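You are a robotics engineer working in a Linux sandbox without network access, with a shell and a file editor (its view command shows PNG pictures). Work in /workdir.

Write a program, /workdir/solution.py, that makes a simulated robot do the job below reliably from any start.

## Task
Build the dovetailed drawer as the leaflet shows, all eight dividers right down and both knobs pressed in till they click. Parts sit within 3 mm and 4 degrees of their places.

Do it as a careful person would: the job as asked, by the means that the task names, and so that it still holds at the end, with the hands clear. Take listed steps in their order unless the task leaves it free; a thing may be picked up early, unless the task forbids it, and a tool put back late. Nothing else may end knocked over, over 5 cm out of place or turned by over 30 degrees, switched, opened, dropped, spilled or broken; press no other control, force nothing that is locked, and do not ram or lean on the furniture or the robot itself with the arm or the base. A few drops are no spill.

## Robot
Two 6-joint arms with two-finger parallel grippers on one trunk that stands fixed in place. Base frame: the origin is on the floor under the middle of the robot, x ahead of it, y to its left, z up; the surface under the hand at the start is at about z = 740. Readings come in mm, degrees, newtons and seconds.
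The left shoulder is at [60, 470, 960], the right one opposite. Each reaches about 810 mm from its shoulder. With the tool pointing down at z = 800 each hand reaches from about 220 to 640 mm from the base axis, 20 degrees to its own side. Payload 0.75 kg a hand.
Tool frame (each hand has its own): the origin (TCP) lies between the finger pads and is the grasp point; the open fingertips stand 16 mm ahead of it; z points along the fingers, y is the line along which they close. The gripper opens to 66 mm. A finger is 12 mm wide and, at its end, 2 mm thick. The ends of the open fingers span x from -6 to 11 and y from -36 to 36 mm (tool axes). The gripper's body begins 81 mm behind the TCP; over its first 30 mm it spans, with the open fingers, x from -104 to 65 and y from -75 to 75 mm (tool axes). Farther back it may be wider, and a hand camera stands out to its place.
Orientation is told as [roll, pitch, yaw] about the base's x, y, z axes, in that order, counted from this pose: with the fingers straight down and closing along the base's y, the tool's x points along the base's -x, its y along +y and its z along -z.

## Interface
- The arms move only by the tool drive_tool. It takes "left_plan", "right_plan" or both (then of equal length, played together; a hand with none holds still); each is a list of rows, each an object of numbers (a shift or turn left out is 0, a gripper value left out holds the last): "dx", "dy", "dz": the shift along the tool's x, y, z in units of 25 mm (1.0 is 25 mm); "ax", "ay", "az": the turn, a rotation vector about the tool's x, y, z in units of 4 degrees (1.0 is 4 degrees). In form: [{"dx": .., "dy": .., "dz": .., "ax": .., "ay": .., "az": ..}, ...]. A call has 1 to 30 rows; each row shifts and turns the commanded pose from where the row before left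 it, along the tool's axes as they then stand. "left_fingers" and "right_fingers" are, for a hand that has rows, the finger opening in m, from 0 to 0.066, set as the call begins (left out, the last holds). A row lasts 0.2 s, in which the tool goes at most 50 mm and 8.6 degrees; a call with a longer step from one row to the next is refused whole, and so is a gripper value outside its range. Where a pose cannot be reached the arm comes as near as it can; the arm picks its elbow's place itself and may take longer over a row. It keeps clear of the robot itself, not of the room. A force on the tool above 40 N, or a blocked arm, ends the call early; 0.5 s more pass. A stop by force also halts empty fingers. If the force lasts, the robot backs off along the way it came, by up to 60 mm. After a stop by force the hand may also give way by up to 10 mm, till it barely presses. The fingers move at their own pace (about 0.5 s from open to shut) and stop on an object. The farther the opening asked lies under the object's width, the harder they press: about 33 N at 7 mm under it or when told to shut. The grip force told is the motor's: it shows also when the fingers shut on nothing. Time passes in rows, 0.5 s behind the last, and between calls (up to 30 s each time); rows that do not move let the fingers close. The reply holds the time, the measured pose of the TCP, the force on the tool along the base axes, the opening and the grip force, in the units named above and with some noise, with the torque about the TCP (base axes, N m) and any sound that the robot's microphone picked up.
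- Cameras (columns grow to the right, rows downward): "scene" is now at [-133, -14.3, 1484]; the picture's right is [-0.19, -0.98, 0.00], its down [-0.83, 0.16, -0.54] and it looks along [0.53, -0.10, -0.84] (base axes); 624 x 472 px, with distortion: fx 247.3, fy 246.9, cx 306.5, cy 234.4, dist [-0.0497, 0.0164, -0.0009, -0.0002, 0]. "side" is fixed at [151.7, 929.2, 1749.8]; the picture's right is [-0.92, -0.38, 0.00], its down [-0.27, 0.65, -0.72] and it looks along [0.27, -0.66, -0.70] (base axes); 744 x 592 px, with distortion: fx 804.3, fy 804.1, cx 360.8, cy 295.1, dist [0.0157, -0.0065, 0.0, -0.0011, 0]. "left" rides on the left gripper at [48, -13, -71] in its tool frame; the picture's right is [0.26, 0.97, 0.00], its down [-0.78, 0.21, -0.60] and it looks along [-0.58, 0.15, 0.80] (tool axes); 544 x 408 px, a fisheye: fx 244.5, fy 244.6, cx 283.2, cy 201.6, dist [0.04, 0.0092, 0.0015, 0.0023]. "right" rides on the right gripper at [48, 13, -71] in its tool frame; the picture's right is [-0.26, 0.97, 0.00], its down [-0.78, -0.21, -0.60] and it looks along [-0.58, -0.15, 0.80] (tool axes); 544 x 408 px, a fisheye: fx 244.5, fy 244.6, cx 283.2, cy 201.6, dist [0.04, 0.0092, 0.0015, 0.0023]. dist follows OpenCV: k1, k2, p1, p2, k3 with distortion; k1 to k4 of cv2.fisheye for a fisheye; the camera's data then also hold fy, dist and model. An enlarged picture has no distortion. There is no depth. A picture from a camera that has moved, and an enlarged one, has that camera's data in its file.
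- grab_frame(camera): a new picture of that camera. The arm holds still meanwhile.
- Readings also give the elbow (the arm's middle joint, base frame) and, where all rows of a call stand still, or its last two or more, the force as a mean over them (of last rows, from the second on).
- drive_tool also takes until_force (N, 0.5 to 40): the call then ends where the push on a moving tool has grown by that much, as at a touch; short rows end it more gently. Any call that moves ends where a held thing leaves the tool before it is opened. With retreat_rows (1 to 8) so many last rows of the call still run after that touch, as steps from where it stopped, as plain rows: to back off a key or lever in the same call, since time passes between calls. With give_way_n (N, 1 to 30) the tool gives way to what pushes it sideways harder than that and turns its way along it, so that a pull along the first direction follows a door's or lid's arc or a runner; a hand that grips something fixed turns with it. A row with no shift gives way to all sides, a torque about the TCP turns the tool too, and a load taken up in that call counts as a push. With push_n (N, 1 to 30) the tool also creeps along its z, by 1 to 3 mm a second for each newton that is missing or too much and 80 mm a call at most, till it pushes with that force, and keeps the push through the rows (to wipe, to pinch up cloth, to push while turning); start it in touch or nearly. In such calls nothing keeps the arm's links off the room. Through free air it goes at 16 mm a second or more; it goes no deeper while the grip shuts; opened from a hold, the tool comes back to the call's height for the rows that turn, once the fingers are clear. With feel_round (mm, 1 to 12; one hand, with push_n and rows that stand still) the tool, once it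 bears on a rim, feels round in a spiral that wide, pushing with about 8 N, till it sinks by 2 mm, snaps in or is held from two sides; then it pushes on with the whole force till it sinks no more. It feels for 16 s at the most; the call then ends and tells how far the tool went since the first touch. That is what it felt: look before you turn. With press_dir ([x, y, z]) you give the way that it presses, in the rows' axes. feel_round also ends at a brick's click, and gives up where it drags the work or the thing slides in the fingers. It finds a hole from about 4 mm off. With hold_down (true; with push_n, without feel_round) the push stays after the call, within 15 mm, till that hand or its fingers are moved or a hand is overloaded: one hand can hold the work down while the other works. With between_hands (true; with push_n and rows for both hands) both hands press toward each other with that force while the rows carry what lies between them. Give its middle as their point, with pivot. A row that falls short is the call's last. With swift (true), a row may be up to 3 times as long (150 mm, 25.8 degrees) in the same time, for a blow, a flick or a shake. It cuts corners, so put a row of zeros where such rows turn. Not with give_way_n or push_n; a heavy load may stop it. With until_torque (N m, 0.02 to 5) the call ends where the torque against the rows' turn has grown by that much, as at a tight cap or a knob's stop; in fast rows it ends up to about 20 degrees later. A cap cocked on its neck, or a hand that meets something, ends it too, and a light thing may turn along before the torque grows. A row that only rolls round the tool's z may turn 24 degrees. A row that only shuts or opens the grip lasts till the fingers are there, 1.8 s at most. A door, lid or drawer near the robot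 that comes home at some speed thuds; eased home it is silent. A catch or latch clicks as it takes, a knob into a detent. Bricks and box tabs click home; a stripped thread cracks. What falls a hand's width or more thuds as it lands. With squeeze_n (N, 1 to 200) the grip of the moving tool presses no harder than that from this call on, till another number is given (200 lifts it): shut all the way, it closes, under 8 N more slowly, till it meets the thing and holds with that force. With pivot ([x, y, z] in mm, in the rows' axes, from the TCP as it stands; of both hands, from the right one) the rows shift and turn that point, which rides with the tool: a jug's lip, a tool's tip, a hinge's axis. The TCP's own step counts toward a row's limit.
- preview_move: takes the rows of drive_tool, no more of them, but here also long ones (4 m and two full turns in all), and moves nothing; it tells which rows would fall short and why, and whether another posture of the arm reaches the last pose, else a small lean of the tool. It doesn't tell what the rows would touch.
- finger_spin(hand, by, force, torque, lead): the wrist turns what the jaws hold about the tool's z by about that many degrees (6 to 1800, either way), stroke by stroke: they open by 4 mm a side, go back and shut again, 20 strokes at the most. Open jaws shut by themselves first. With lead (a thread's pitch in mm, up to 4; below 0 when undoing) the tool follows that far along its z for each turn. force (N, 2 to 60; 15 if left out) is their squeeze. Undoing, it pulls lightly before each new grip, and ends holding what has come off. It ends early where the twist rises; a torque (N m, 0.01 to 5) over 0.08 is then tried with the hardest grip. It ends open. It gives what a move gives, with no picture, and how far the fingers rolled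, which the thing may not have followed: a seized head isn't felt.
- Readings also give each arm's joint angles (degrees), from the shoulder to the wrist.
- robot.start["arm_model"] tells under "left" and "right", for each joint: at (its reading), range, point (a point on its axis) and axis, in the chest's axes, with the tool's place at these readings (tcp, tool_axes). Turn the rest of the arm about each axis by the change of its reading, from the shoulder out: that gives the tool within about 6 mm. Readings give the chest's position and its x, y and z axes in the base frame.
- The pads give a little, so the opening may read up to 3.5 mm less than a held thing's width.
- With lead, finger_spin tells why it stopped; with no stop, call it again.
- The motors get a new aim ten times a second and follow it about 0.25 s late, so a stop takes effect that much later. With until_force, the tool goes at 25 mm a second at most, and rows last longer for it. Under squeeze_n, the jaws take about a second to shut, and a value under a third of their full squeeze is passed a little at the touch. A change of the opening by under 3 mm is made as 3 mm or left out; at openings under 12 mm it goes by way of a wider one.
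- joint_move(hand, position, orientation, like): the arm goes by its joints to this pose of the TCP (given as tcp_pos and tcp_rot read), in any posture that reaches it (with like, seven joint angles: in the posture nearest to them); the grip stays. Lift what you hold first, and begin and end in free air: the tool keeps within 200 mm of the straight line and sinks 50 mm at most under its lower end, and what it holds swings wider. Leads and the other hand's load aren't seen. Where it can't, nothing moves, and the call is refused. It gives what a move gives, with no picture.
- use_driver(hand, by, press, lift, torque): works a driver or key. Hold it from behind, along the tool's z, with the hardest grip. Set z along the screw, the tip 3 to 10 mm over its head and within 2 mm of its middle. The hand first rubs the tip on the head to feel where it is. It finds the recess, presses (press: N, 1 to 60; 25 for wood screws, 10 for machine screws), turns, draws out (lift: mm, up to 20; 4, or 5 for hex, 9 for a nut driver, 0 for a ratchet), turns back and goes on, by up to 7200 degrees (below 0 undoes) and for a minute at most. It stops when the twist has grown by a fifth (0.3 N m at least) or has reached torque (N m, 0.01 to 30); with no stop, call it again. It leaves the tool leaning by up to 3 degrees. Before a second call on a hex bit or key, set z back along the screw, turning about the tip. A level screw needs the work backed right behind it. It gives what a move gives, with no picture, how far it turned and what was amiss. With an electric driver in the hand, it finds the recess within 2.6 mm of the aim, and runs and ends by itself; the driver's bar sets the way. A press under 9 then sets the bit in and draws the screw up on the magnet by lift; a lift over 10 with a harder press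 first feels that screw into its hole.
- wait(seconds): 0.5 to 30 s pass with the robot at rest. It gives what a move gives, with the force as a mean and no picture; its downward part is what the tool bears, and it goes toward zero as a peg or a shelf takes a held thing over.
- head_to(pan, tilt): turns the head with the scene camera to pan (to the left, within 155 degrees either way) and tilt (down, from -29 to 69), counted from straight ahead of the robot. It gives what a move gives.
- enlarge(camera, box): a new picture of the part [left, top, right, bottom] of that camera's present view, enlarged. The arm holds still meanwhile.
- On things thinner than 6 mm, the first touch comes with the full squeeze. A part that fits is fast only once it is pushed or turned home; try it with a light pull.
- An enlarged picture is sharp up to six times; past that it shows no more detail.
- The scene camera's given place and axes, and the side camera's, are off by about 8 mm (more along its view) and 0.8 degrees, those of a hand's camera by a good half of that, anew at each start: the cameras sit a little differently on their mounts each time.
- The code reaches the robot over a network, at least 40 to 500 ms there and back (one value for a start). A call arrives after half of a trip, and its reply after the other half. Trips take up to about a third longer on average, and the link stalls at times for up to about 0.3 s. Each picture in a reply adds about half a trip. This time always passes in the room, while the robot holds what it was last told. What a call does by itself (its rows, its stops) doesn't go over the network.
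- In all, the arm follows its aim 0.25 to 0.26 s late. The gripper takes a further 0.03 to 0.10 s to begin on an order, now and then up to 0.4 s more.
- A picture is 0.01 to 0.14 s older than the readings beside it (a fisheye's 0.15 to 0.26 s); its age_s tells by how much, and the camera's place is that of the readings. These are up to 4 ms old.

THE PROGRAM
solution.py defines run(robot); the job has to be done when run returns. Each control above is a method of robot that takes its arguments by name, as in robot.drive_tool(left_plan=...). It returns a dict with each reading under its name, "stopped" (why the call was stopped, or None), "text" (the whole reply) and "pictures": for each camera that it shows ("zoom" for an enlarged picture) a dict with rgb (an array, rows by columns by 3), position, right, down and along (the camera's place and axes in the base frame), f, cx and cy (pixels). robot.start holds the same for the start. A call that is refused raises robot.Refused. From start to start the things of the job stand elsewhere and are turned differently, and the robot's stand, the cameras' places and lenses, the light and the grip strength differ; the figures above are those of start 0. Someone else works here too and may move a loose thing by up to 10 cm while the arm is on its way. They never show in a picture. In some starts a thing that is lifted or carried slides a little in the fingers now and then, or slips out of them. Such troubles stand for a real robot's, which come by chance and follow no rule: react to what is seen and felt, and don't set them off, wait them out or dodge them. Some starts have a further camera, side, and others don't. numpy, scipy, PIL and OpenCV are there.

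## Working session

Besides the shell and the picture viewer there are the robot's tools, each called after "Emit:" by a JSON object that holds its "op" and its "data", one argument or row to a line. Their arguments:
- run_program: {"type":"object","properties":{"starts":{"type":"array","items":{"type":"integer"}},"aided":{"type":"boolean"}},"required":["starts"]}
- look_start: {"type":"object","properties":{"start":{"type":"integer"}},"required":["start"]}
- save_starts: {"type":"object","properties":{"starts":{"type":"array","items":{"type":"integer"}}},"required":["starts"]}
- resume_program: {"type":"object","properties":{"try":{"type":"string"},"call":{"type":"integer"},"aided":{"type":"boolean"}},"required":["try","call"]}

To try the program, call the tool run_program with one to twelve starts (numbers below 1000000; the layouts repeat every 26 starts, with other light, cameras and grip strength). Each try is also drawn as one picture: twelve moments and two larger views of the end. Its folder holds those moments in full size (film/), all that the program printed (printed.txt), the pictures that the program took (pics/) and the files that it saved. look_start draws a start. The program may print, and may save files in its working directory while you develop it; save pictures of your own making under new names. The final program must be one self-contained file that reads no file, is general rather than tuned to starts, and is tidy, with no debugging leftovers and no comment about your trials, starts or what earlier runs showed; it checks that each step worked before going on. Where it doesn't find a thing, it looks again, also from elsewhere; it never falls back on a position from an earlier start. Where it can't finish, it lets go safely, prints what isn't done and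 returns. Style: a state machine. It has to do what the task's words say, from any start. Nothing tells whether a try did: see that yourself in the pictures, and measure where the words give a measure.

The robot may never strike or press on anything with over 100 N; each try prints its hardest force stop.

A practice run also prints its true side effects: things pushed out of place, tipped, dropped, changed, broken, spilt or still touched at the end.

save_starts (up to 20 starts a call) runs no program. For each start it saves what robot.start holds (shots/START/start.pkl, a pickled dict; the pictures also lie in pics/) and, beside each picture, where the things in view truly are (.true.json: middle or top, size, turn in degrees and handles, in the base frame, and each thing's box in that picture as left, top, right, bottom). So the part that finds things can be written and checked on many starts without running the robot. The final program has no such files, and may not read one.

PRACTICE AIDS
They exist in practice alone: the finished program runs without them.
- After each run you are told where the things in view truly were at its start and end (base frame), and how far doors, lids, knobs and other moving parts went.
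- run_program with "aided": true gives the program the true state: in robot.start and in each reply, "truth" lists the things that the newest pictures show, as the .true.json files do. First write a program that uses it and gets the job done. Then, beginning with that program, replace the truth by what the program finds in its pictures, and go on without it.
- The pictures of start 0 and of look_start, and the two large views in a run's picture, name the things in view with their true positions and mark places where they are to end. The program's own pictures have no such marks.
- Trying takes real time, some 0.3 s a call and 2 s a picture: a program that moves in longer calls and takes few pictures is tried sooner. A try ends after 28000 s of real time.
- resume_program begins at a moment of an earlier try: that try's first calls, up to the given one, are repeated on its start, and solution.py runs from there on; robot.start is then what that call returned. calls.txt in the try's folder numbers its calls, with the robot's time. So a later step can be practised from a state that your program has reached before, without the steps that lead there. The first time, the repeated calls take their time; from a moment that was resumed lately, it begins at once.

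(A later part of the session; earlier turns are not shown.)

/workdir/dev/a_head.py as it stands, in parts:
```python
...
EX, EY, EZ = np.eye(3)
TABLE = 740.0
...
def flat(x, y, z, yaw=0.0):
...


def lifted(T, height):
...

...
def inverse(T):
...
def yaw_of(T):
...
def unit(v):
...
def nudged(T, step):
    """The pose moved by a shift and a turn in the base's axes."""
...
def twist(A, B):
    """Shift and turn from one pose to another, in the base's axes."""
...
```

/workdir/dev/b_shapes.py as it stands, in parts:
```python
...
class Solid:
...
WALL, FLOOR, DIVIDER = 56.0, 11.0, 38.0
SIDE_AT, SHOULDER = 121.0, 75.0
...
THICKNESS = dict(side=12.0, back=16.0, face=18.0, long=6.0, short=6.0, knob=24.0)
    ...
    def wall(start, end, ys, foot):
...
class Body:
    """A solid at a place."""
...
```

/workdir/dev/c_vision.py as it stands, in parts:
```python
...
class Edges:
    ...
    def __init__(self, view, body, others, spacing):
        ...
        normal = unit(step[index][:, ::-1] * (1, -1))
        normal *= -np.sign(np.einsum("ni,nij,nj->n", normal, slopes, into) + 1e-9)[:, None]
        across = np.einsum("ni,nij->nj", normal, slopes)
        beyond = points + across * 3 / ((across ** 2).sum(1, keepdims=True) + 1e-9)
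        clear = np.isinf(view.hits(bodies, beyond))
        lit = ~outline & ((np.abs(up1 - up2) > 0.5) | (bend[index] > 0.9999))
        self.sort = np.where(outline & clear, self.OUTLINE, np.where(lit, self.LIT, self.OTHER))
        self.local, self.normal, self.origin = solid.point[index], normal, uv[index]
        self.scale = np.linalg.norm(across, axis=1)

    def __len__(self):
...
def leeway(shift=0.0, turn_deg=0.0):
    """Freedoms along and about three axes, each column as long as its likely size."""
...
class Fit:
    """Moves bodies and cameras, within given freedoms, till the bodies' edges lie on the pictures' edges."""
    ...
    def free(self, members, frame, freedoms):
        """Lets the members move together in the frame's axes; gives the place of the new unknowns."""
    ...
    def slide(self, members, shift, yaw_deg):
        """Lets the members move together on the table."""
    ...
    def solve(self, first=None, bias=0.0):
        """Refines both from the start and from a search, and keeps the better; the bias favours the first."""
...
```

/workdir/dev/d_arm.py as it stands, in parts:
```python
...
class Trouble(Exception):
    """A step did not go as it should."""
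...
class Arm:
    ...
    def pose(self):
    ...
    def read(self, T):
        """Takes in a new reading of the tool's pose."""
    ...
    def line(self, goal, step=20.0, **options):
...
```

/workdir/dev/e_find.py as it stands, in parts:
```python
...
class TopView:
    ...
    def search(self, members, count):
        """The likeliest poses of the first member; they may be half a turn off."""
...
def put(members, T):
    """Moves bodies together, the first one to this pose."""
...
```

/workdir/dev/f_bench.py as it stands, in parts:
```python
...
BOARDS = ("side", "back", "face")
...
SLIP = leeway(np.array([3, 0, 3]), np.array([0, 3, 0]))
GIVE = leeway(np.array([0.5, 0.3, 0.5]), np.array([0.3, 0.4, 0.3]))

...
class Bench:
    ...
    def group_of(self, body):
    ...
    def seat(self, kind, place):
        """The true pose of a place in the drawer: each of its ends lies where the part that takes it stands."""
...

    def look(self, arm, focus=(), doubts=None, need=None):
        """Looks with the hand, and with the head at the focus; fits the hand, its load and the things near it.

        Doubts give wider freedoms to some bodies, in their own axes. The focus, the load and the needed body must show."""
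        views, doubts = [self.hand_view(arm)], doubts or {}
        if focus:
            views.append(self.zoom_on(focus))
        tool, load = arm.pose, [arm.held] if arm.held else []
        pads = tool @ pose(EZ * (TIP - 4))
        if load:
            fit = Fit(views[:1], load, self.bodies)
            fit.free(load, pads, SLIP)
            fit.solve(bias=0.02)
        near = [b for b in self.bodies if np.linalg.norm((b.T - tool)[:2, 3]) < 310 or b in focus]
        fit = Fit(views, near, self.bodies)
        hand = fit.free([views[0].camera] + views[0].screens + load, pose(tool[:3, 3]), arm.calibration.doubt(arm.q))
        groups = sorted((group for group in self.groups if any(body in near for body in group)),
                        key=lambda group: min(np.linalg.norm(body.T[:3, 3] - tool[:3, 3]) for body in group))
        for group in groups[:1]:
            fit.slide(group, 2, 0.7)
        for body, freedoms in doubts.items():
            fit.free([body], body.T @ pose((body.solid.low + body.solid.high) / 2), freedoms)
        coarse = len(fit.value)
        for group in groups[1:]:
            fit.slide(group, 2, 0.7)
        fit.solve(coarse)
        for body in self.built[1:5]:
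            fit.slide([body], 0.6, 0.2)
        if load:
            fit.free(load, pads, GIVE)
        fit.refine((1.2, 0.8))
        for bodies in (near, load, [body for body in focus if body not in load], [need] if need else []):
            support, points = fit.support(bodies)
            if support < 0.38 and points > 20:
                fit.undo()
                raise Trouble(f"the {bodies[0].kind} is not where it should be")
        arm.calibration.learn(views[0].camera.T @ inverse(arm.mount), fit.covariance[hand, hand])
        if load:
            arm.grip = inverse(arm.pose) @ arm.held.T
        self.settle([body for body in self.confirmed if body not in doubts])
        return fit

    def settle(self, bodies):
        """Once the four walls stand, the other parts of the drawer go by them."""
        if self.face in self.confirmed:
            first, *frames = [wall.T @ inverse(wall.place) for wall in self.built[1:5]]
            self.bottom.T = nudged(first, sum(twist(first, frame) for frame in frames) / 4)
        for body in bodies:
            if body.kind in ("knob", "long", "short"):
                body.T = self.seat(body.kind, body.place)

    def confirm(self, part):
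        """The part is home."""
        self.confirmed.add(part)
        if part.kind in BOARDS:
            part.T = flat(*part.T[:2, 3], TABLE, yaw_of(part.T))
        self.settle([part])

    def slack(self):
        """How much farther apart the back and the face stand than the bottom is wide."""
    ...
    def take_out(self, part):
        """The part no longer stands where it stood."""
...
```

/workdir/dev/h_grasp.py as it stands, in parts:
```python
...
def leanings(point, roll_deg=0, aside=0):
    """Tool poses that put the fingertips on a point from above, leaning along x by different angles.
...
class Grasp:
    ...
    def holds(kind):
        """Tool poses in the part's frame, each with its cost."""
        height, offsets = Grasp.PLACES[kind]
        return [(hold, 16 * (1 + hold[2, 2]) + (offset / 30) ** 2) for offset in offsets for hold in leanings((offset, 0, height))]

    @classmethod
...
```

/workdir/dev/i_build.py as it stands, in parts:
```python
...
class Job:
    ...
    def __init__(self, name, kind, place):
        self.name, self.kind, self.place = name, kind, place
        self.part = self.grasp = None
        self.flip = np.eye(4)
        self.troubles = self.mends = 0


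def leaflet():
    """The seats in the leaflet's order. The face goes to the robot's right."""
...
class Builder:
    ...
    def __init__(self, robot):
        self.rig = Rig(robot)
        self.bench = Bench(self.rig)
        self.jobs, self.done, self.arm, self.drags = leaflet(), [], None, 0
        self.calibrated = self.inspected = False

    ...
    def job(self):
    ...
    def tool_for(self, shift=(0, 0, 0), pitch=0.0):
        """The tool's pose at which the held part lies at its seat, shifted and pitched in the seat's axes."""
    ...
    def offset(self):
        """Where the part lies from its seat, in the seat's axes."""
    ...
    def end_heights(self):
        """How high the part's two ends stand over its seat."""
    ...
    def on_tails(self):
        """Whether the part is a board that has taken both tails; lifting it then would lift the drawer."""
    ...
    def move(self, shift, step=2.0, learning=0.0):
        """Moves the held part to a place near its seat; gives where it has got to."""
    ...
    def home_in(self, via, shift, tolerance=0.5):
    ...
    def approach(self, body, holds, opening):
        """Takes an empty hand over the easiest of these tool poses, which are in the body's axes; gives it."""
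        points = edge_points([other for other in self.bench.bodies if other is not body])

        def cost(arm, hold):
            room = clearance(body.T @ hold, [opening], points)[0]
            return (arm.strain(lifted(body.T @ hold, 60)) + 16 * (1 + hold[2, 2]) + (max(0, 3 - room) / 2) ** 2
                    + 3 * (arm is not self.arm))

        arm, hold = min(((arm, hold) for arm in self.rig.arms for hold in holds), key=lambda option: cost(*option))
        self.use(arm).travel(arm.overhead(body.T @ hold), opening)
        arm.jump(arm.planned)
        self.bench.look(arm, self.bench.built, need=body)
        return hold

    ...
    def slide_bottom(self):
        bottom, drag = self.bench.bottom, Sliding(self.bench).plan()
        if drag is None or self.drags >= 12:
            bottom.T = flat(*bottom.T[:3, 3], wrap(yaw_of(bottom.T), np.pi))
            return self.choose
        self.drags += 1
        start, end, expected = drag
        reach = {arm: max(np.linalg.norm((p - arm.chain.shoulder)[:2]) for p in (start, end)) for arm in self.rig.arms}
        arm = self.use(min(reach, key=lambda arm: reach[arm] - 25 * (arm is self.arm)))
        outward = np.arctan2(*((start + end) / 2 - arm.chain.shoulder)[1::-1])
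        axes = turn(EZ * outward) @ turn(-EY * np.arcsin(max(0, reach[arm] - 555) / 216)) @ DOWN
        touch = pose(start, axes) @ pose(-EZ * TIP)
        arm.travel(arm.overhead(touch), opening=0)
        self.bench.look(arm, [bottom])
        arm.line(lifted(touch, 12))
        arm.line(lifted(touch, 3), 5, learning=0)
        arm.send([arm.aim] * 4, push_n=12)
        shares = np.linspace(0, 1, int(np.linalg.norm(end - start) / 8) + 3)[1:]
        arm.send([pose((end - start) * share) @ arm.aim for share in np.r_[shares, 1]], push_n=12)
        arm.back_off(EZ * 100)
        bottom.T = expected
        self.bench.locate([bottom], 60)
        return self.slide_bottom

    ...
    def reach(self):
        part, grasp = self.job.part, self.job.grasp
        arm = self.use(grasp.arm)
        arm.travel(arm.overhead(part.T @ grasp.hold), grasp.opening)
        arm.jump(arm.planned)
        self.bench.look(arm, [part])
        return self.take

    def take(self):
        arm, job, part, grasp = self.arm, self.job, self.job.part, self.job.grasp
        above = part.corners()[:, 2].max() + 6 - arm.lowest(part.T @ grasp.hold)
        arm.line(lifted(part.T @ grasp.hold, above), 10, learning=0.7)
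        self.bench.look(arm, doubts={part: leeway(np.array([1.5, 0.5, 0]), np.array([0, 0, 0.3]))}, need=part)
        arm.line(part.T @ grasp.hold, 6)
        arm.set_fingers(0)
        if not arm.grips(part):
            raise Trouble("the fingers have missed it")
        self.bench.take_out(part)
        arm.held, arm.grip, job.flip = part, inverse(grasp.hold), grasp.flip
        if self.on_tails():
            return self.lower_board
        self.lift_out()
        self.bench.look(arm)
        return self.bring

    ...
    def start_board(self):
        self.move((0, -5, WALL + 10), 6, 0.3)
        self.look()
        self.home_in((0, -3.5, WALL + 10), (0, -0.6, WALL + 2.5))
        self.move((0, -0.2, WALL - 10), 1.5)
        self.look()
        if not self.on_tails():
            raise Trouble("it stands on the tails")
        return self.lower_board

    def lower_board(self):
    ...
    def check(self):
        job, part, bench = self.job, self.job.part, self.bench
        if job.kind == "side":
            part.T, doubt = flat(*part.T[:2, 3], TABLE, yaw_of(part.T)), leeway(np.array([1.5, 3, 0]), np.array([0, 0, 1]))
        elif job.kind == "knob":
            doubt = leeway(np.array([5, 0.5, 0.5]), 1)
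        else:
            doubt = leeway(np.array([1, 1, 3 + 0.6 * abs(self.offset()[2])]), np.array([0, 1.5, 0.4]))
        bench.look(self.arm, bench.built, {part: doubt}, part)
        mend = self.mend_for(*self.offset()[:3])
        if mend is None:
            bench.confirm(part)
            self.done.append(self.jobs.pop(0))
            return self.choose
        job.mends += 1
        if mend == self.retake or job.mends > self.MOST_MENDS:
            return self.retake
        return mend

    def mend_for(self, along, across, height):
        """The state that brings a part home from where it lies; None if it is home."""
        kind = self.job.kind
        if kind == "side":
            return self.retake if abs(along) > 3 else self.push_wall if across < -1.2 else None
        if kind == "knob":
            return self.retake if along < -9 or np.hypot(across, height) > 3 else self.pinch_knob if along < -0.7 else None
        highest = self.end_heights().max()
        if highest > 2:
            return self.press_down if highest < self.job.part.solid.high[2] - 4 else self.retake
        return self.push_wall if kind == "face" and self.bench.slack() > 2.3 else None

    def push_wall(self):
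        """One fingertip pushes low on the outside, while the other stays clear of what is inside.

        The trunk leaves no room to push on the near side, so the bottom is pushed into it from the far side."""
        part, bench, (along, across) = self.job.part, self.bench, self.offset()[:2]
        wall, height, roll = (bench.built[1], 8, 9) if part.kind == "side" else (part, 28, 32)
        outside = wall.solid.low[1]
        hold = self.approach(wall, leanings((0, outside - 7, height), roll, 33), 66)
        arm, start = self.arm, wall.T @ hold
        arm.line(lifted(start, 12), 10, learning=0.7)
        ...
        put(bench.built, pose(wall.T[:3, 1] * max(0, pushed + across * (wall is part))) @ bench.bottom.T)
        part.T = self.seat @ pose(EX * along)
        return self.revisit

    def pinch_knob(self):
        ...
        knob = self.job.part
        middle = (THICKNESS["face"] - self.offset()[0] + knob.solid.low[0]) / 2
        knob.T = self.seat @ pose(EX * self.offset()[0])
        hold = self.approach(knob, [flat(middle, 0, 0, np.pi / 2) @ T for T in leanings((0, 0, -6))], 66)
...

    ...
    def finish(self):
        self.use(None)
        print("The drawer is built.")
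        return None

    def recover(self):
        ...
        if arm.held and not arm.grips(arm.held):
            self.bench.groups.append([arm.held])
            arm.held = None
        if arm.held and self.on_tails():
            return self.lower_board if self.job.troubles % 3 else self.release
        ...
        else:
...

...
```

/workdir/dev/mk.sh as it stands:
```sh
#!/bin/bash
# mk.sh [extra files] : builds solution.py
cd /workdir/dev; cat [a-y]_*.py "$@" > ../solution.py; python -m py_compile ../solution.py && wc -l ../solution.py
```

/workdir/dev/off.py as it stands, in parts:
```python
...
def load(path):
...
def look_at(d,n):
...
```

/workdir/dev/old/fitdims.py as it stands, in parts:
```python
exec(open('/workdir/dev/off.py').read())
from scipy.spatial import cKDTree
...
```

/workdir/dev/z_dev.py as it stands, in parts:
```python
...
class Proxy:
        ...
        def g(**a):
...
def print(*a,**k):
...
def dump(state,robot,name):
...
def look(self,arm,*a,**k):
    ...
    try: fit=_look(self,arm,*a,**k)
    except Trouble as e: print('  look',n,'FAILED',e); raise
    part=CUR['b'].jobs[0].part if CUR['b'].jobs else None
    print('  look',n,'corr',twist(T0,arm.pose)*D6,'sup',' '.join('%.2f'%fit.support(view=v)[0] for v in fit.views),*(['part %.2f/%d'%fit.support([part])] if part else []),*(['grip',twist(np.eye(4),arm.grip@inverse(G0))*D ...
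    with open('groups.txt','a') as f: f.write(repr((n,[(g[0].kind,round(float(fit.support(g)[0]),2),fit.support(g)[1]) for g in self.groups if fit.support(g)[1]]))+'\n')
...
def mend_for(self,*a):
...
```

```bash
cd /workdir; cp -r dev /tmp/dev_034; cat > /tmp/a.py <<'E'
import re,glob,numpy as np,collections
S=collections.defaultdict(list)
for d in sorted(glob.glob('/workdir/runs/034_start*')):
    st=''
    for l in open(d+'/log.txt'):
        m=re.match(r'\[(\d+)\] (\w+) (.*) t=',l)
        if m: st=m.group(2); job=m.group(3)
        m=re.search(r'look (\d+).*part (\S+)/(\d+)',l)
        if m and int(m.group(3))>20:
            kind=[k for k in('side','back','face','knob','long','short') if k in job][0]
            S[kind,st,'grip' in l].append(float(m.group(2)))
for k,v in sorted(S.items()):
    if min(v)<.62: print(k,len(v),np.percentile(v,[0,10,50]).round(2).tolist())
E
python /tmp/a.py; grep -h "checked" runs/034_start[35789]/log.txt | awk '{k=$2; if($2=="the")k=$3; print}' | grep -v "side" | sed 's/checked //' | cut -c1-110 | awk '/long|short/' | python -c "
import sys,re,numpy as np
R={'long':[],'short':[]}
for l in sys.stdin:
    a=re.findall(r'\[(.*?)\]',l); R[l.split()[0]].append(np.r_[np.array(a[0].split(),float),np.array(a[1].split(),float).max()])
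np.set_printoptions(precision=2,suppress=True)
for k,v in R.items(): v=np.array(v); print(k,len(v),'mean',v.mean(0),'sd',v.std(0),'top',np.sort(v[:,6])[-6:])
"; grep -h "checked knob\|checked the back\|checked the face" runs/034_start[35789]/log.txt | cut -c9-110 | sort | awk 'NR%2==0' | head -40
```

```text
('face', 'take', False) 9 [0.52, 0.62, 0.67]
('face', 'take', True) 7 [0.51, 0.53, 0.59]
('knob', 'bring', True) 11 [0.54, 0.6, 0.64]
('knob', 'check', False) 32 [0.54, 0.62, 0.72]
('knob', 'pinch_knob', False) 11 [0.6, 0.62, 0.67]
('knob', 'reach', False) 14 [0.44, 0.47, 0.57]
('knob', 'start_knob', True) 33 [0.57, 0.62, 0.7]
('knob', 'take', False) 14 [0.43, 0.5, 0.57]
('knob', 'take', True) 11 [0.46, 0.52, 0.58]
('long', 'bring', True) 19 [0.58, 0.6, 0.63]
('long', 'check', False) 32 [0.51, 0.57, 0.75]
('long', 'lower_divider', True) 15 [0.49, 0.51, 0.6]
('long', 'reach', False) 15 [0.55, 0.56, 0.6]
('long', 'start_divider', True) 38 [0.53, 0.6, 0.64]
('long', 'take', False) 15 [0.42, 0.45, 0.53]
('long', 'take', True) 15 [0.47, 0.48, 0.57]
('short', 'reach', False) 25 [0.57, 0.59, 0.62]
('short', 'start_divider', True) 56 [0.5, 0.69, 0.75]
('short', 'take', False) 25 [0.42, 0.46, 0.56]
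('short', 'take', True) 25 [0.5, 0.53, 0.63]
('side', 'slide_bottom', False) 2 [0.47, 0.47, 0.48]
('side', 'take', False) 16 [0.59, 0.64, 0.77]
('side', 'take', True) 15 [0.48, 0.56, 0.66]
long 32 mean [-0.03 -0.01 -0.16  0.   -0.04 -0.03  0.21] sd [0.4  0.3  0.52 0.19 0.26 0.07 0.68] top [0.4 0.5 0.5 0.7 2.5 2.8]
short 50 mean [ 0.02  0.04 -0.05  0.01 -0.02  0.05  0.11] sd [0.85 0.36 0.26 0.21 0.15 0.11 0.32] top [0.4 0.4 0.4 0.5 0.6 1.7]
knob 1 [ 0.1  0.3 -0.1 -0.0 -0.1 -0.2] [-0.2 -0.1]  -> None
knob 1 [-0.1 -0.2  0.0 -0.0 -0.2 -0.0] [-0.0  0.1]  -> None
knob 1 [-0.2 -0.1 -0.3 -0.0 -0.0  0.1] [-0.3 -0.3]  -> None
knob 1 [-0.2 -0.1 -0.4 -0.0 -0.1  0.1] [-0.4 -0.4]  -> None
knob 1 [-0.3  0.2 -0.3 -0.0  0.1 -0.0] [-0.2 -0.3]  -> None
knob 1 [-1.6  0.1  0.2 -0.3 -0.7 -0.6] [ 0.0  0.3]  -> pinch_knob
knob 1 [-1.9  0.1 -0.6 -0.1  0.5 -0.1] [-0.5 -0.7]  -> pinch_knob
knob 2 [-0.0  0.1 -0.2 -0.0 -0.0 -0.1] [-0.2 -0.2]  -> None
knob 2 [-0.1 -0.0 -0.2 -0.0 -0.2 -0.1] [-0.3 -0.2]  -> None
knob 2 [-0.1 -0.1 -0.2 -0.0  0.1  0.2] [-0.2 -0.2]  -> None
knob 2 [-0.2  0.1 -0.1 -0.0 -0.1 -0.3] [-0.2 -0.1]  -> None
knob 2 [-0.3  0.1 -0.2  0.0  0.1 -0.2] [-0.2 -0.2]  -> None
knob 2 [-1.3  0.2  0.3 -0.2 -0.2  0.3] [ 0.3  0.4]  -> pinch_knob
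knob 2 [-2.0  0.1 -0.7  0.1 -0.1  0.0] [-0.7 -0.6]  -> pinch_knob
knob 2 [-2.0 -0.2 -1.0 -0.1 -0.2 -0.5] [-1.1 -1.0]  -> pinch_knob
the back [ 0.1 -2.2  0.4  0.0 -0.0 -0.0] [ 0.4  0.5]  -> None
the back [ 0.9 -0.4  0.9 -0.0 -0.1 -0.2] [ 0.7  1.0]  -> None
the back [-0.2 -0.6  0.7  0.0  0.3 -0.0] [ 1.3 -0.0]  -> None
the back [-0.4 -0.7  0.1 -0.1  0.0  0.0] [ 0.2 -0.0]  -> None
the back [-0.5 -0.4  0.1 -0.1  0.1 -0.0] [ 0.2 -0.1]  -> None
the face [ 0.4 -0.3 -0.1  0.0 -0.0  0.0] [-0.1 -0.1] slack 0.5 -> None
the face [ 0.4 -1.1 -0.6  0.0 -0.1  0.4] [-0.7 -0.5] slack 3.1 -> push_wall
the face [ 0.5 -0.2 -0.1 -0.1  0.1  0.1] [ 0.1 -0.2] slack 0.5 -> None
the face [ 0.6 -0.3 -0.2 -0.0 -0.1  0.0] [-0.5  0.1] slack 0.5 -> None
the face [ 0.8 -0.8 -0.3  0.0 -0.2  0.2] [-0.7  0.0] slack 3.0 -> push_wall
the face [-0.1 -0.8  0.6 -0.4 -0.1  0.1] [ 0.5  0.7] slack 1.0 -> None
the face [-0.4 -2.1  0.5 -0.0  0.1  0.0] [ 0.7  0.3] slack 2.9 -> push_wall
the face [-0.4 -2.1  0.5 -0.0  0.1  0.0] [ 0.8  0.3] slack 2.9 -> push_wall
the face [-0.8 -1.0 -0.2 -0.0  0.3  0.1] [ 0.3 -0.8] slack 3.2 -> push_wall
```

```bash
cd /workdir; cat > /tmp/p.py <<'E'
import sys
def sub(f,a,b):
    p='/workdir/dev/'+f; s=open(p).read()
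    assert s.count(a)==1,(f,s.count(a),a[:60]); open(p,'w').write(s.replace(a,b))
E
cat > /tmp/e.py <<'E'
exec(open('/tmp/p.py').read())
f='f_bench.py'
sub(f,'''        for body in self.built[1:5]:
            fit.slide([body], 0.6, 0.2)
''','''        for wall in self.built[1:5]:
            if wall in self.confirmed:
                fit.free([wall], wall.T, SIDE_PLAY if wall.kind == "side" else BOARD_PLAY)
''')
sub(f,'''GIVE = leeway(''','''SIDE_PLAY = leeway(np.array([0.6, 0, 0]))
BOARD_PLAY = leeway(np.array([0, 0.5, 0]), np.array([0, 0, 0.1]))
GIVE = leeway(''')
sub(f,'''        """Once the four walls stand, the other parts of the drawer go by them."""
        if self.face in self.confirmed:
            first, *frames = [wall.T @ inverse(wall.place) for wall in self.built[1:5]]
            self.bottom.T = nudged(first, sum(twist(first, frame) for frame in frames) / 4)
''','''        """Once the four walls stand, the other parts of the drawer go by them."""
        if self.face in self.confirmed:
            ends = [(inverse(self.bottom.T) @ board.T - board.place)[1, 3] for board in (self.back, self.face)]
            self.bottom.T = self.bottom.T @ pose(EY * np.mean(ends))
''')
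sub(f,'''        """The part is home."""
        self.confirmed.add(part)
        if part.kind in BOARDS:
            part.T = flat(*part.T[:2, 3], TABLE, yaw_of(part.T))
        self.settle([part])
''','''        """The part is home; a wall keeps only its play across the drawer."""
        self.confirmed.add(part)
        if part.kind in BOARDS:
            home = self.bottom.T @ part.place if part.kind == "side" else self.seat(part.kind, part.place)
            home = flat(*(self.bottom.T @ part.place)[:3, 3], yaw_of(home))
            across = self.bottom.T[:3, 1]
            part.T = pose(across * (across @ (part.T - home)[:3, 3])) @ home
        self.settle([part])
''')
sub(f,'''        for bodies in (near, load, [body for body in focus if body not in load], [need] if need else []):
            support, points = fit.support(bodies)
            if support < 0.38 and points > 20:
''','''        standing = [body for body in focus if body not in load]
        for bodies, least in ((near, 0.38), (standing, 0.42), (load, 0.33), ([need], 0.3)):
            support, points = fit.support(bodies)
            if support < least and points > 20:
''')
f='h_grasp.py'
sub(f,'''        return [(hold, 16 * (1 + hold[2, 2]) + (offset / 30) ** 2) for offset in offsets for hold in leanings((offset, 0, height))]
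''','''        holds = [(hold, 16 * (1 + hold[2, 2]) + (offset / 30) ** 2) for offset in offsets for hold in leanings((offset, 0, height))]
        if kind == "knob":
            # The lower corner of a leaning fingertip has to stay above the rails of the tray.
            return [(pose((6 * hold[0, 2], 0, 5 * abs(hold[0, 2]))) @ hold, cost) for hold, cost in holds]
        return holds
''')
f='i_build.py'
sub(f,"self.drags >= 12","self.drags >= self.MOST_DRAGS")
sub(f,'''        self.bench.look(arm, [part])
        return self.take
''','''        self.bench.look(arm, self.bench.group_of(part), need=part if part.kind != "knob" else None)
        return self.take
''')
sub(f,'''np.array([0, 0, 0.3]))}, need=part)
        arm.line(part.T @ grasp.hold, 6)
''','''np.array([0, 0, 0.3]))})
        arm.line(lifted(part.T @ grasp.hold, job.troubles % 3), 6)
''')
sub(f,'''        self.bench.take_out(part)
        arm.held,''','''        if part not in self.bench.built:
            job.origin = self.bench.group_of(part), part.T
        self.bench.take_out(part)
        arm.held,''')
sub(f,"self.part = self.grasp = None","self.part = self.grasp = self.origin = None")
sub(f,'''        self.move((0, -5, WALL + 10), 6, 0.3)
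        self.look()
        self.home_in((0, -3.5, WALL + 10), (0, -0.6, WALL + 2.5))
        self.move((0, -0.2, WALL - 10), 1.5)
        self.look()
        if not self.on_tails():
            raise Trouble("it stands on the tails")
        return self.lower_board
''','''        along = (0, 1.5, -1.5)[self.job.troubles % 3]
        self.move((along, -5, WALL + 10), 6, 0.3)
        self.look()
        self.home_in((along, -3.5, WALL + 10), (along, -0.6, WALL + 2.5))
        self.move((along, -0.2, WALL - 10), 1.5)
        self.look()
        return self.lower_board if self.on_tails() else self.catch_second_tail

    def catch_second_tail(self):
        """Where the sides stand a little too far apart, the board draws the one that it has caught to the other."""
        for along in (2, 4, -2):
            first, second = self.end_heights()
            if min(first, second) > WALL - 3:
                break
            toward = np.sign(second - first)
            for shift in (self.offset()[0], toward * along):
                self.arm.line(self.tool_for((shift, -0.2, WALL - 1), -toward * 7 / SIDE_AT), 1.0, learning=0)
            self.move((toward * along, -0.2, WALL - 10), 1.5)
            self.look()
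            if self.on_tails():
                return self.lower_board
        raise Trouble("it stands on the tails")
''')
sub(f,'''        mend = self.mend_for(*self.offset()[:3])
        if mend is None:
            bench.confirm(part)
            self.done.append(self.jobs.pop(0))
            return self.choose
        job.mends += 1
        if mend == self.retake or job.mends > self.MOST_MENDS:
            return self.retake
        return mend
''','''        mend = self.mend_for(*self.offset()[:3])
        if mend and mend != self.retake and job.mends < self.MOST_MENDS:
            job.mends += 1
            return mend
        if mend and not self.inspected:
            return self.retake
        if mend:
            self.doubtful.append(job)
        bench.confirm(part)
        self.done.append(self.jobs.pop(0))
        return self.choose
''')
sub(f,'''        if highest > 2:
''','''        if highest > 2 + 0.5 * self.job.mends:
''')
sub(f,'''if kind == "face" and self.bench.slack() > 2.3 else None''','''if kind == "face" and self.job.mends == 0 and self.bench.slack() > 2.3 else None''')
sub(f,'''        part.T = self.seat @ pose(EX * along)
        return self.revisit
''','''        part.T = self.seat @ pose(EX * along)
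        return self.check
''')
sub(f,'''        middle = (THICKNESS["face"] - self.offset()[0] + knob.solid.low[0]) / 2
''','''        middle = (THICKNESS["face"] - self.offset()[0] + knob.solid.low[0]) / 2 + 1
''')
sub(f,'''        self.jobs, self.done, self.arm, self.drags = leaflet(), [], None, 0
''','''        self.jobs, self.done, self.doubtful, self.arm, self.drags = leaflet(), [], [], None, 0
''')
sub(f,'''        print("The drawer is built.")
''','''        print("Not sure to be home: " + ", ".join(job.name for job in self.doubtful) if self.doubtful else "The drawer is built.")
''')
sub(f,'''            self.bench.groups.append([arm.held])
            arm.held = None
''','''            group, arm.held.T = self.job.origin
            if not group:
                self.bench.groups.append(group)
            group.append(arm.held)
            arm.held = None
''')
E
python /tmp/e.py; cat > /tmp/x.py <<'E'
STOP=lambda b,s: b.rig.robot.n>1100 or sum(j.troubles for j in b.done+b.jobs)>7 or max(j.troubles for j in b.done+b.jobs)>3
E
dev/mk.sh z_dev.py /tmp/x.py
cat > /tmp/a.py <<'E'
exec(open('/workdir/dev/off.py').read())
import re,collections
# moved-thing test on reach looks
dice=np.random.default_rng(1); R=collections.defaultdict(list)
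for s in (3,5,7,8):
    d=f'/workdir/runs/034_start{s}'; st=''
    for l in open(d+'/log.txt'):
        m=re.match(r'\[(\d+)\] (\w+) ',l)
        if m: st=m.group(2)
        m=re.match(r'  look (\d+) corr',l)
        if m and st=='reach' and dice.random()<.6:
            for dist in (0,8,20,60):
                b,arm,a,k=look_at(d,int(m.group(1))); part=a[0][0]; g=b.group_of(part)
                an=dice.uniform(0,7); T0=part.T
                put(g,flat(dist*np.cos(an),dist*np.sin(an),0)@g[0].T@flat(0,0,0,dice.normal()*dist/400))
                z=b.zoom_on; b.zoom_on=lambda *x,**y:z([Body(part.kind,T0)])
                fits=[]; _s=Fit.refine
                def r(self,*x,**y):
                    o=_s(self,*x,**y); fits.append((self.support(g)[0],self.support([part])[0],np.linalg.norm((part.T-T0)[:2,3]))); return o
                Fit.refine=r
                try: b.look(arm,g)
                except Trouble: pass
                Fit.refine=_s
                R[part.kind,dist].append(fits[-1])
for k,v in sorted(R.items()): print(k,' '.join('%.2f/%.2f/%.0f'%x for x in v[:9]))
E
timeout 560 python /tmp/a.py
```

```text
2006 ../solution.py
('back', 0) 0.84/0.84/1 0.82/0.82/0
('back', 8) 0.84/0.84/1 0.81/0.81/0
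('back', 20) 0.17/0.17/14 0.71/0.71/14
('back', 60) 0.35/0.35/60 0.02/0.02/61
('face', 0) 0.81/0.81/0 0.77/0.77/3
('face', 8) 0.81/0.81/0 0.77/0.77/3
('face', 20) 0.07/0.07/20 0.13/0.13/14
('face', 60) 0.60/0.60/60 0.03/0.03/58
('knob', 0) 0.68/0.56/0 0.69/0.68/0 0.63/0.55/0 0.62/0.58/0 0.67/0.58/1 0.67/0.56/0 0.61/0.53/1 0.58/0.44/0
('knob', 8) 0.68/0.56/0 0.69/0.68/0 0.63/0.55/0 0.62/0.58/0 0.67/0.58/1 0.67/0.56/0 0.61/0.54/1 0.58/0.45/0
('knob', 20) 0.23/0.11/17 0.09/0.10/22 0.21/0.17/20 0.22/0.19/18 0.26/0.10/17 0.13/0.15/14 0.23/0.15/15 0.24/0.16/21
('knob', 60) 0.06/0.02/59 0.03/0.01/59 0.08/0.02/60 0.05/0.05/59 0.06/0.16/61 0.03/0.02/62 0.06/0.09/58 0.03/0.02/63
('long', 0) 0.64/0.56/0 0.74/0.60/0 0.67/0.56/0 0.76/0.68/0 0.69/0.60/1 0.75/0.55/1
('long', 8) 0.64/0.56/0 0.74/0.60/0 0.67/0.56/0 0.76/0.68/0 0.69/0.60/1 0.75/0.55/1
('long', 20) 0.21/0.12/20 0.74/0.60/0 0.15/0.11/19 0.18/0.02/19 0.43/0.27/19 0.62/0.27/12
('long', 60) 0.07/0.02/59 0.43/0.29/62 0.16/0.12/59 0.05/0.01/57 0.09/0.11/66 0.15/0.07/57
('short', 0) 0.73/0.62/0 0.75/0.61/0 0.75/0.61/0 0.77/0.61/0 0.79/0.59/0 0.72/0.64/0 0.77/0.66/0 0.75/0.61/0 0.76/0.62/0
('short', 8) 0.73/0.62/0 0.75/0.61/0 0.75/0.61/0 0.77/0.61/0 0.79/0.59/0 0.72/0.64/0 0.77/0.66/0 0.75/0.61/0 0.76/0.62/0
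('short', 20) 0.55/0.47/12 0.55/0.53/8 0.22/0.25/18 0.58/0.47/8 0.13/0.13/20 0.48/0.41/18 0.58/0.45/10 0.61/0.48/11 0.62/0.45/11
('short', 60) 0.23/0.20/67 0.14/0.01/62 0.11/0.13/60 0.08/0.10/53 0.06/0.10/64 0.10/0.10/65 0.08/0.12/61 0.12/0.09/57 0.28/0.18/62
('side', 0) 0.81/0.81/1 0.78/0.78/0 0.82/0.82/0 0.69/0.69/0 0.88/0.88/1 0.78/0.78/1 0.82/0.82/0
('side', 8) 0.63/0.63/7 0.78/0.78/0 0.82/0.82/1 0.69/0.69/0 0.69/0.69/6 0.78/0.78/0 0.81/0.81/0
('side', 20) 0.54/0.54/14 0.20/0.20/20 0.57/0.57/14 0.12/0.12/18 0.58/0.58/15 0.59/0.59/18 0.62/0.62/17
('side', 60) 0.06/0.06/60 0.13/0.13/60 0.03/0.03/61 0.02/0.02/59 0.05/0.05/58 0.06/0.06/60 0.06/0.06/59
```

```bash
cd /workdir; cat > /tmp/e.py <<'E'
exec(open('/tmp/p.py').read())
f='c_vision.py'
sub(f,'''        self.scale = np.linalg.norm(across, axis=1)
''','''        self.scale, self.facing = np.linalg.norm(across, axis=1), unit(across)
''')
s=open('/workdir/dev/'+f).read()
s+='''
    def bears_out(self, bodies, least):
        """Whether the edges that fix the bodies' place show, along the first body as well as across it."""
        return min(self.sideways_support(bodies)) >= least

    def sideways_support(self, bodies):
        parts = [e for e in self.edges if e.body in bodies]
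        if not parts:
            return [1, 1]
        weights = (np.vstack([e.facing for e in parts]) @ bodies[0].T[:3, :2]) ** 2
        return (np.concatenate([e.support() for e in parts]) @ weights + 3) / (weights.sum(0) + 5)
'''
open('/workdir/dev/'+f,'w').write(s)
E
python /tmp/e.py
cat > /tmp/a.py <<'E'
exec(open('/workdir/dev/off.py').read())
import re,collections
dice=np.random.default_rng(1); R=collections.defaultdict(list)
for s in sys.argv[1:]:
    d=f'/workdir/runs/034_start{s}'; st=''; first=False
    for l in open(d+'/log.txt'):
        m=re.match(r'\[(\d+)\] (\w+) ',l)
        if m: st=m.group(2); first=True
        m=re.match(r'  look (\d+) corr',l)
        if m and st in('reach','take') and first:
            first=False
            for dist in (0,dice.uniform(12,50)):
                b,arm,a,k=look_at(d,int(m.group(1))); part=a[0][0] if a else k['need']; g=b.group_of(part)
                if g is b.built: continue
                T0=part.T
                put(g,g[0].T@flat(dist,dice.normal()*dist/8,0))
                z=b.zoom_on; b.zoom_on=lambda *x,**y:z([Body(part.kind,T0)])
                fits=[]; _s=Fit.refine
                def r(self,*x,**y):
                    o=_s(self,*x,**y); fits.append((min(self.sideways_support(g)),min(self.sideways_support([part])),np.linalg.norm((part.T-T0)[:2,3]))); return o
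                Fit.refine=r
                try: b.look(arm,*a,**k)
                except Trouble: pass
                Fit.refine=_s
                R[part.kind,st,fits[-1][2]>4].append(fits[-1])
pickle.dump(dict(R),open('/tmp/R%s.pkl'%sys.argv[1],'wb'))
E
(timeout 560 python /tmp/a.py 3 5 6 & timeout 560 python /tmp/a.py 7 8 9; wait); python - <<'E'
import pickle,numpy as np,collections
R=collections.defaultdict(list)
for s in '37':
    for k,v in pickle.load(open(f'/tmp/R{s}.pkl','rb')).items(): R[k]+=v
for k,v in sorted(R.items()):
    v=np.array(v); f=(lambda x:np.sort(x)[::-1][:4]) if k[2] else (lambda x:np.sort(x)[:4])
    print(k,len(v),'group',f(v[:,0]).round(2),'part',f(v[:,1]).round(2))
E
```

```text
('back', 'reach', np.False_) 6 group [0.66 0.66 0.7  0.73] part [0.66 0.66 0.7  0.73]
('back', 'reach', np.True_) 6 group [0.39 0.26 0.21 0.18] part [0.39 0.26 0.21 0.18]
('back', 'take', np.False_) 6 group [0.62 0.68 0.7  0.72] part [0.62 0.68 0.7  0.72]
('back', 'take', np.True_) 6 group [0.55 0.28 0.26 0.21] part [0.55 0.28 0.26 0.21]
('face', 'reach', np.False_) 6 group [0.65 0.66 0.67 0.75] part [0.65 0.66 0.67 0.75]
('face', 'reach', np.True_) 6 group [0.38 0.28 0.23 0.19] part [0.38 0.28 0.23 0.19]
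('face', 'take', np.False_) 6 group [0.51 0.64 0.64 0.66] part [0.51 0.64 0.64 0.66]
('face', 'take', np.True_) 6 group [0.66 0.53 0.23 0.23] part [0.66 0.53 0.23 0.23]
('knob', 'reach', np.False_) 14 group [0.53 0.55 0.57 0.57] part [0.38 0.43 0.49 0.51]
('knob', 'reach', np.True_) 12 group [0.17 0.13 0.13 0.13] part [0.23 0.22 0.19 0.18]
('knob', 'take', np.False_) 14 group [0.48 0.48 0.52 0.54] part [0.42 0.47 0.5  0.51]
('knob', 'take', np.True_) 12 group [0.25 0.19 0.17 0.17] part [0.36 0.32 0.24 0.23]
('long', 'reach', np.False_) 15 group [0.55 0.57 0.57 0.58] part [0.49 0.5  0.51 0.53]
('long', 'reach', np.True_) 15 group [0.35 0.33 0.32 0.32] part [0.5  0.49 0.47 0.46]
('long', 'take', np.False_) 15 group [0.45 0.46 0.47 0.48] part [0.38 0.42 0.42 0.43]
('long', 'take', np.True_) 15 group [0.42 0.37 0.35 0.32] part [0.46 0.46 0.41 0.41]
('short', 'reach', np.False_) 26 group [0.58 0.61 0.62 0.62] part [0.54 0.55 0.55 0.55]
('short', 'reach', np.True_) 24 group [0.25 0.22 0.21 0.13] part [0.29 0.27 0.25 0.24]
('short', 'take', np.False_) 25 group [0.46 0.6  0.62 0.63] part [0.42 0.46 0.47 0.47]
('short', 'take', np.True_) 25 group [0.43 0.29 0.28 0.23] part [0.5  0.47 0.46 0.45]
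('side', 'reach', np.False_) 12 group [0.63 0.67 0.68 0.69] part [0.63 0.67 0.68 0.69]
('side', 'reach', np.True_) 12 group [0.32 0.32 0.28 0.25] part [0.32 0.32 0.28 0.25]
('side', 'take', np.False_) 12 group [0.5  0.51 0.65 0.65] part [0.5  0.51 0.65 0.65]
('side', 'take', np.True_) 12 group [0.32 0.26 0.23 0.22] part [0.32 0.26 0.23 0.22]
```

```bash
cd /workdir; cat > /tmp/e.py <<'E'
exec(open('/tmp/p.py').read())
f='c_vision.py'
s=open('/workdir/dev/'+f).read()
s=s[:s.index('\n    def bears_out')]+'''
    def placed(self, bodies):
        """The support of the edges that fix the bodies' place along the first of them, or across it: the lesser."""
        parts = [e for e in self.edges if e.body in bodies]
        if not parts:
            return 0.6
        weights = (np.vstack([e.facing for e in parts]) @ bodies[0].T[:3, :2]) ** 2
        return ((np.concatenate([e.support() for e in parts]) @ weights + 3) / (weights.sum(0) + 5)).min()
'''
open('/workdir/dev/'+f,'w').write(s)
f='f_bench.py'
sub(f,"def look(self, arm, focus=(), doubts=None, need=None):","def look(self, arm, focus=(), doubts=None, need=()):")
sub(f,"The focus, the load and the needed body must show.","The focus, the load and the needed bodies must show.")
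sub(f,'''        for bodies, least in ((near, 0.38), (standing, 0.42), (load, 0.33), ([need], 0.3)):
            support, points = fit.support(bodies)
            if support < least and points > 20:
''','''        for bodies, least in ((standing, 0.42), (load, 0.3), (need, 0.32), (near, 0.3)):
            if fit.placed(bodies) < least:
                self.missed = fit.placed(bodies)
''')
sub(f,'''            fit = Fit(views[:1], load, self.bodies)
            fit.free(load, pads, SLIP)
            fit.solve(bias=0.02)
''','''            self.refit_load(views[0], arm.held, pads)
''')
sub(f,'''    def settle(self, bodies):''','''    def refit_load(self, view, part, pads):
        """Finds how far a held part has slid between the pads."""
        start, results = part.T, []
        for scale in (1, 4):
            part.T = start
            fit = Fit([view], [part], self.bodies)
            fit.free([part], pads, SLIP * scale)
            fit.solve(bias=0.02)
            results.append((fit.placed([part]) - 0.02 * scale, part.T))
            if results[-1][0] > 0.45:
                break
        part.T = max(results, key=lambda result: result[0])[1]

    def settle(self, bodies):''')
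f='i_build.py'
sub(f,"self.bench.look(arm, self.bench.built, need=body)","self.bench.look(arm, self.bench.built, need=[body])")
sub(f,'''self.bench.group_of(part), need=part if part.kind != "knob" else None)''','''self.bench.group_of(part), need=[part])''')
sub(f,'''        self.bench.look(arm, doubts={part: leeway(np.array([1.5, 0.5, 0]), np.array([0, 0, 0.3]))})
''','''        doubt = leeway(np.array([1.5, 0.5, 0]), np.array([0, 0, 0.3]))
        self.bench.look(arm, doubts={part: doubt}, need=self.bench.group_of(part))
''')
sub(f,"{part: doubt}, part)","{part: doubt}, [part])")
f='z_dev.py'
sub(f,"print('  look',n,'FAILED',e); raise","print('  look',n,'FAILED',e,getattr(self,'missed',0)); raise")
sub(f,"'part %.2f/%d'%fit.support([part])]","'part %.2f/%d'%fit.support([part]),'pl %.2f'%fit.placed([part]),'foc %.2f'%fit.placed([b for b in (a[0] if a else ()) if b is not arm.held])]")
E
python /tmp/e.py; dev/mk.sh z_dev.py /tmp/x.py
```

```text
2026 ../solution.py
```

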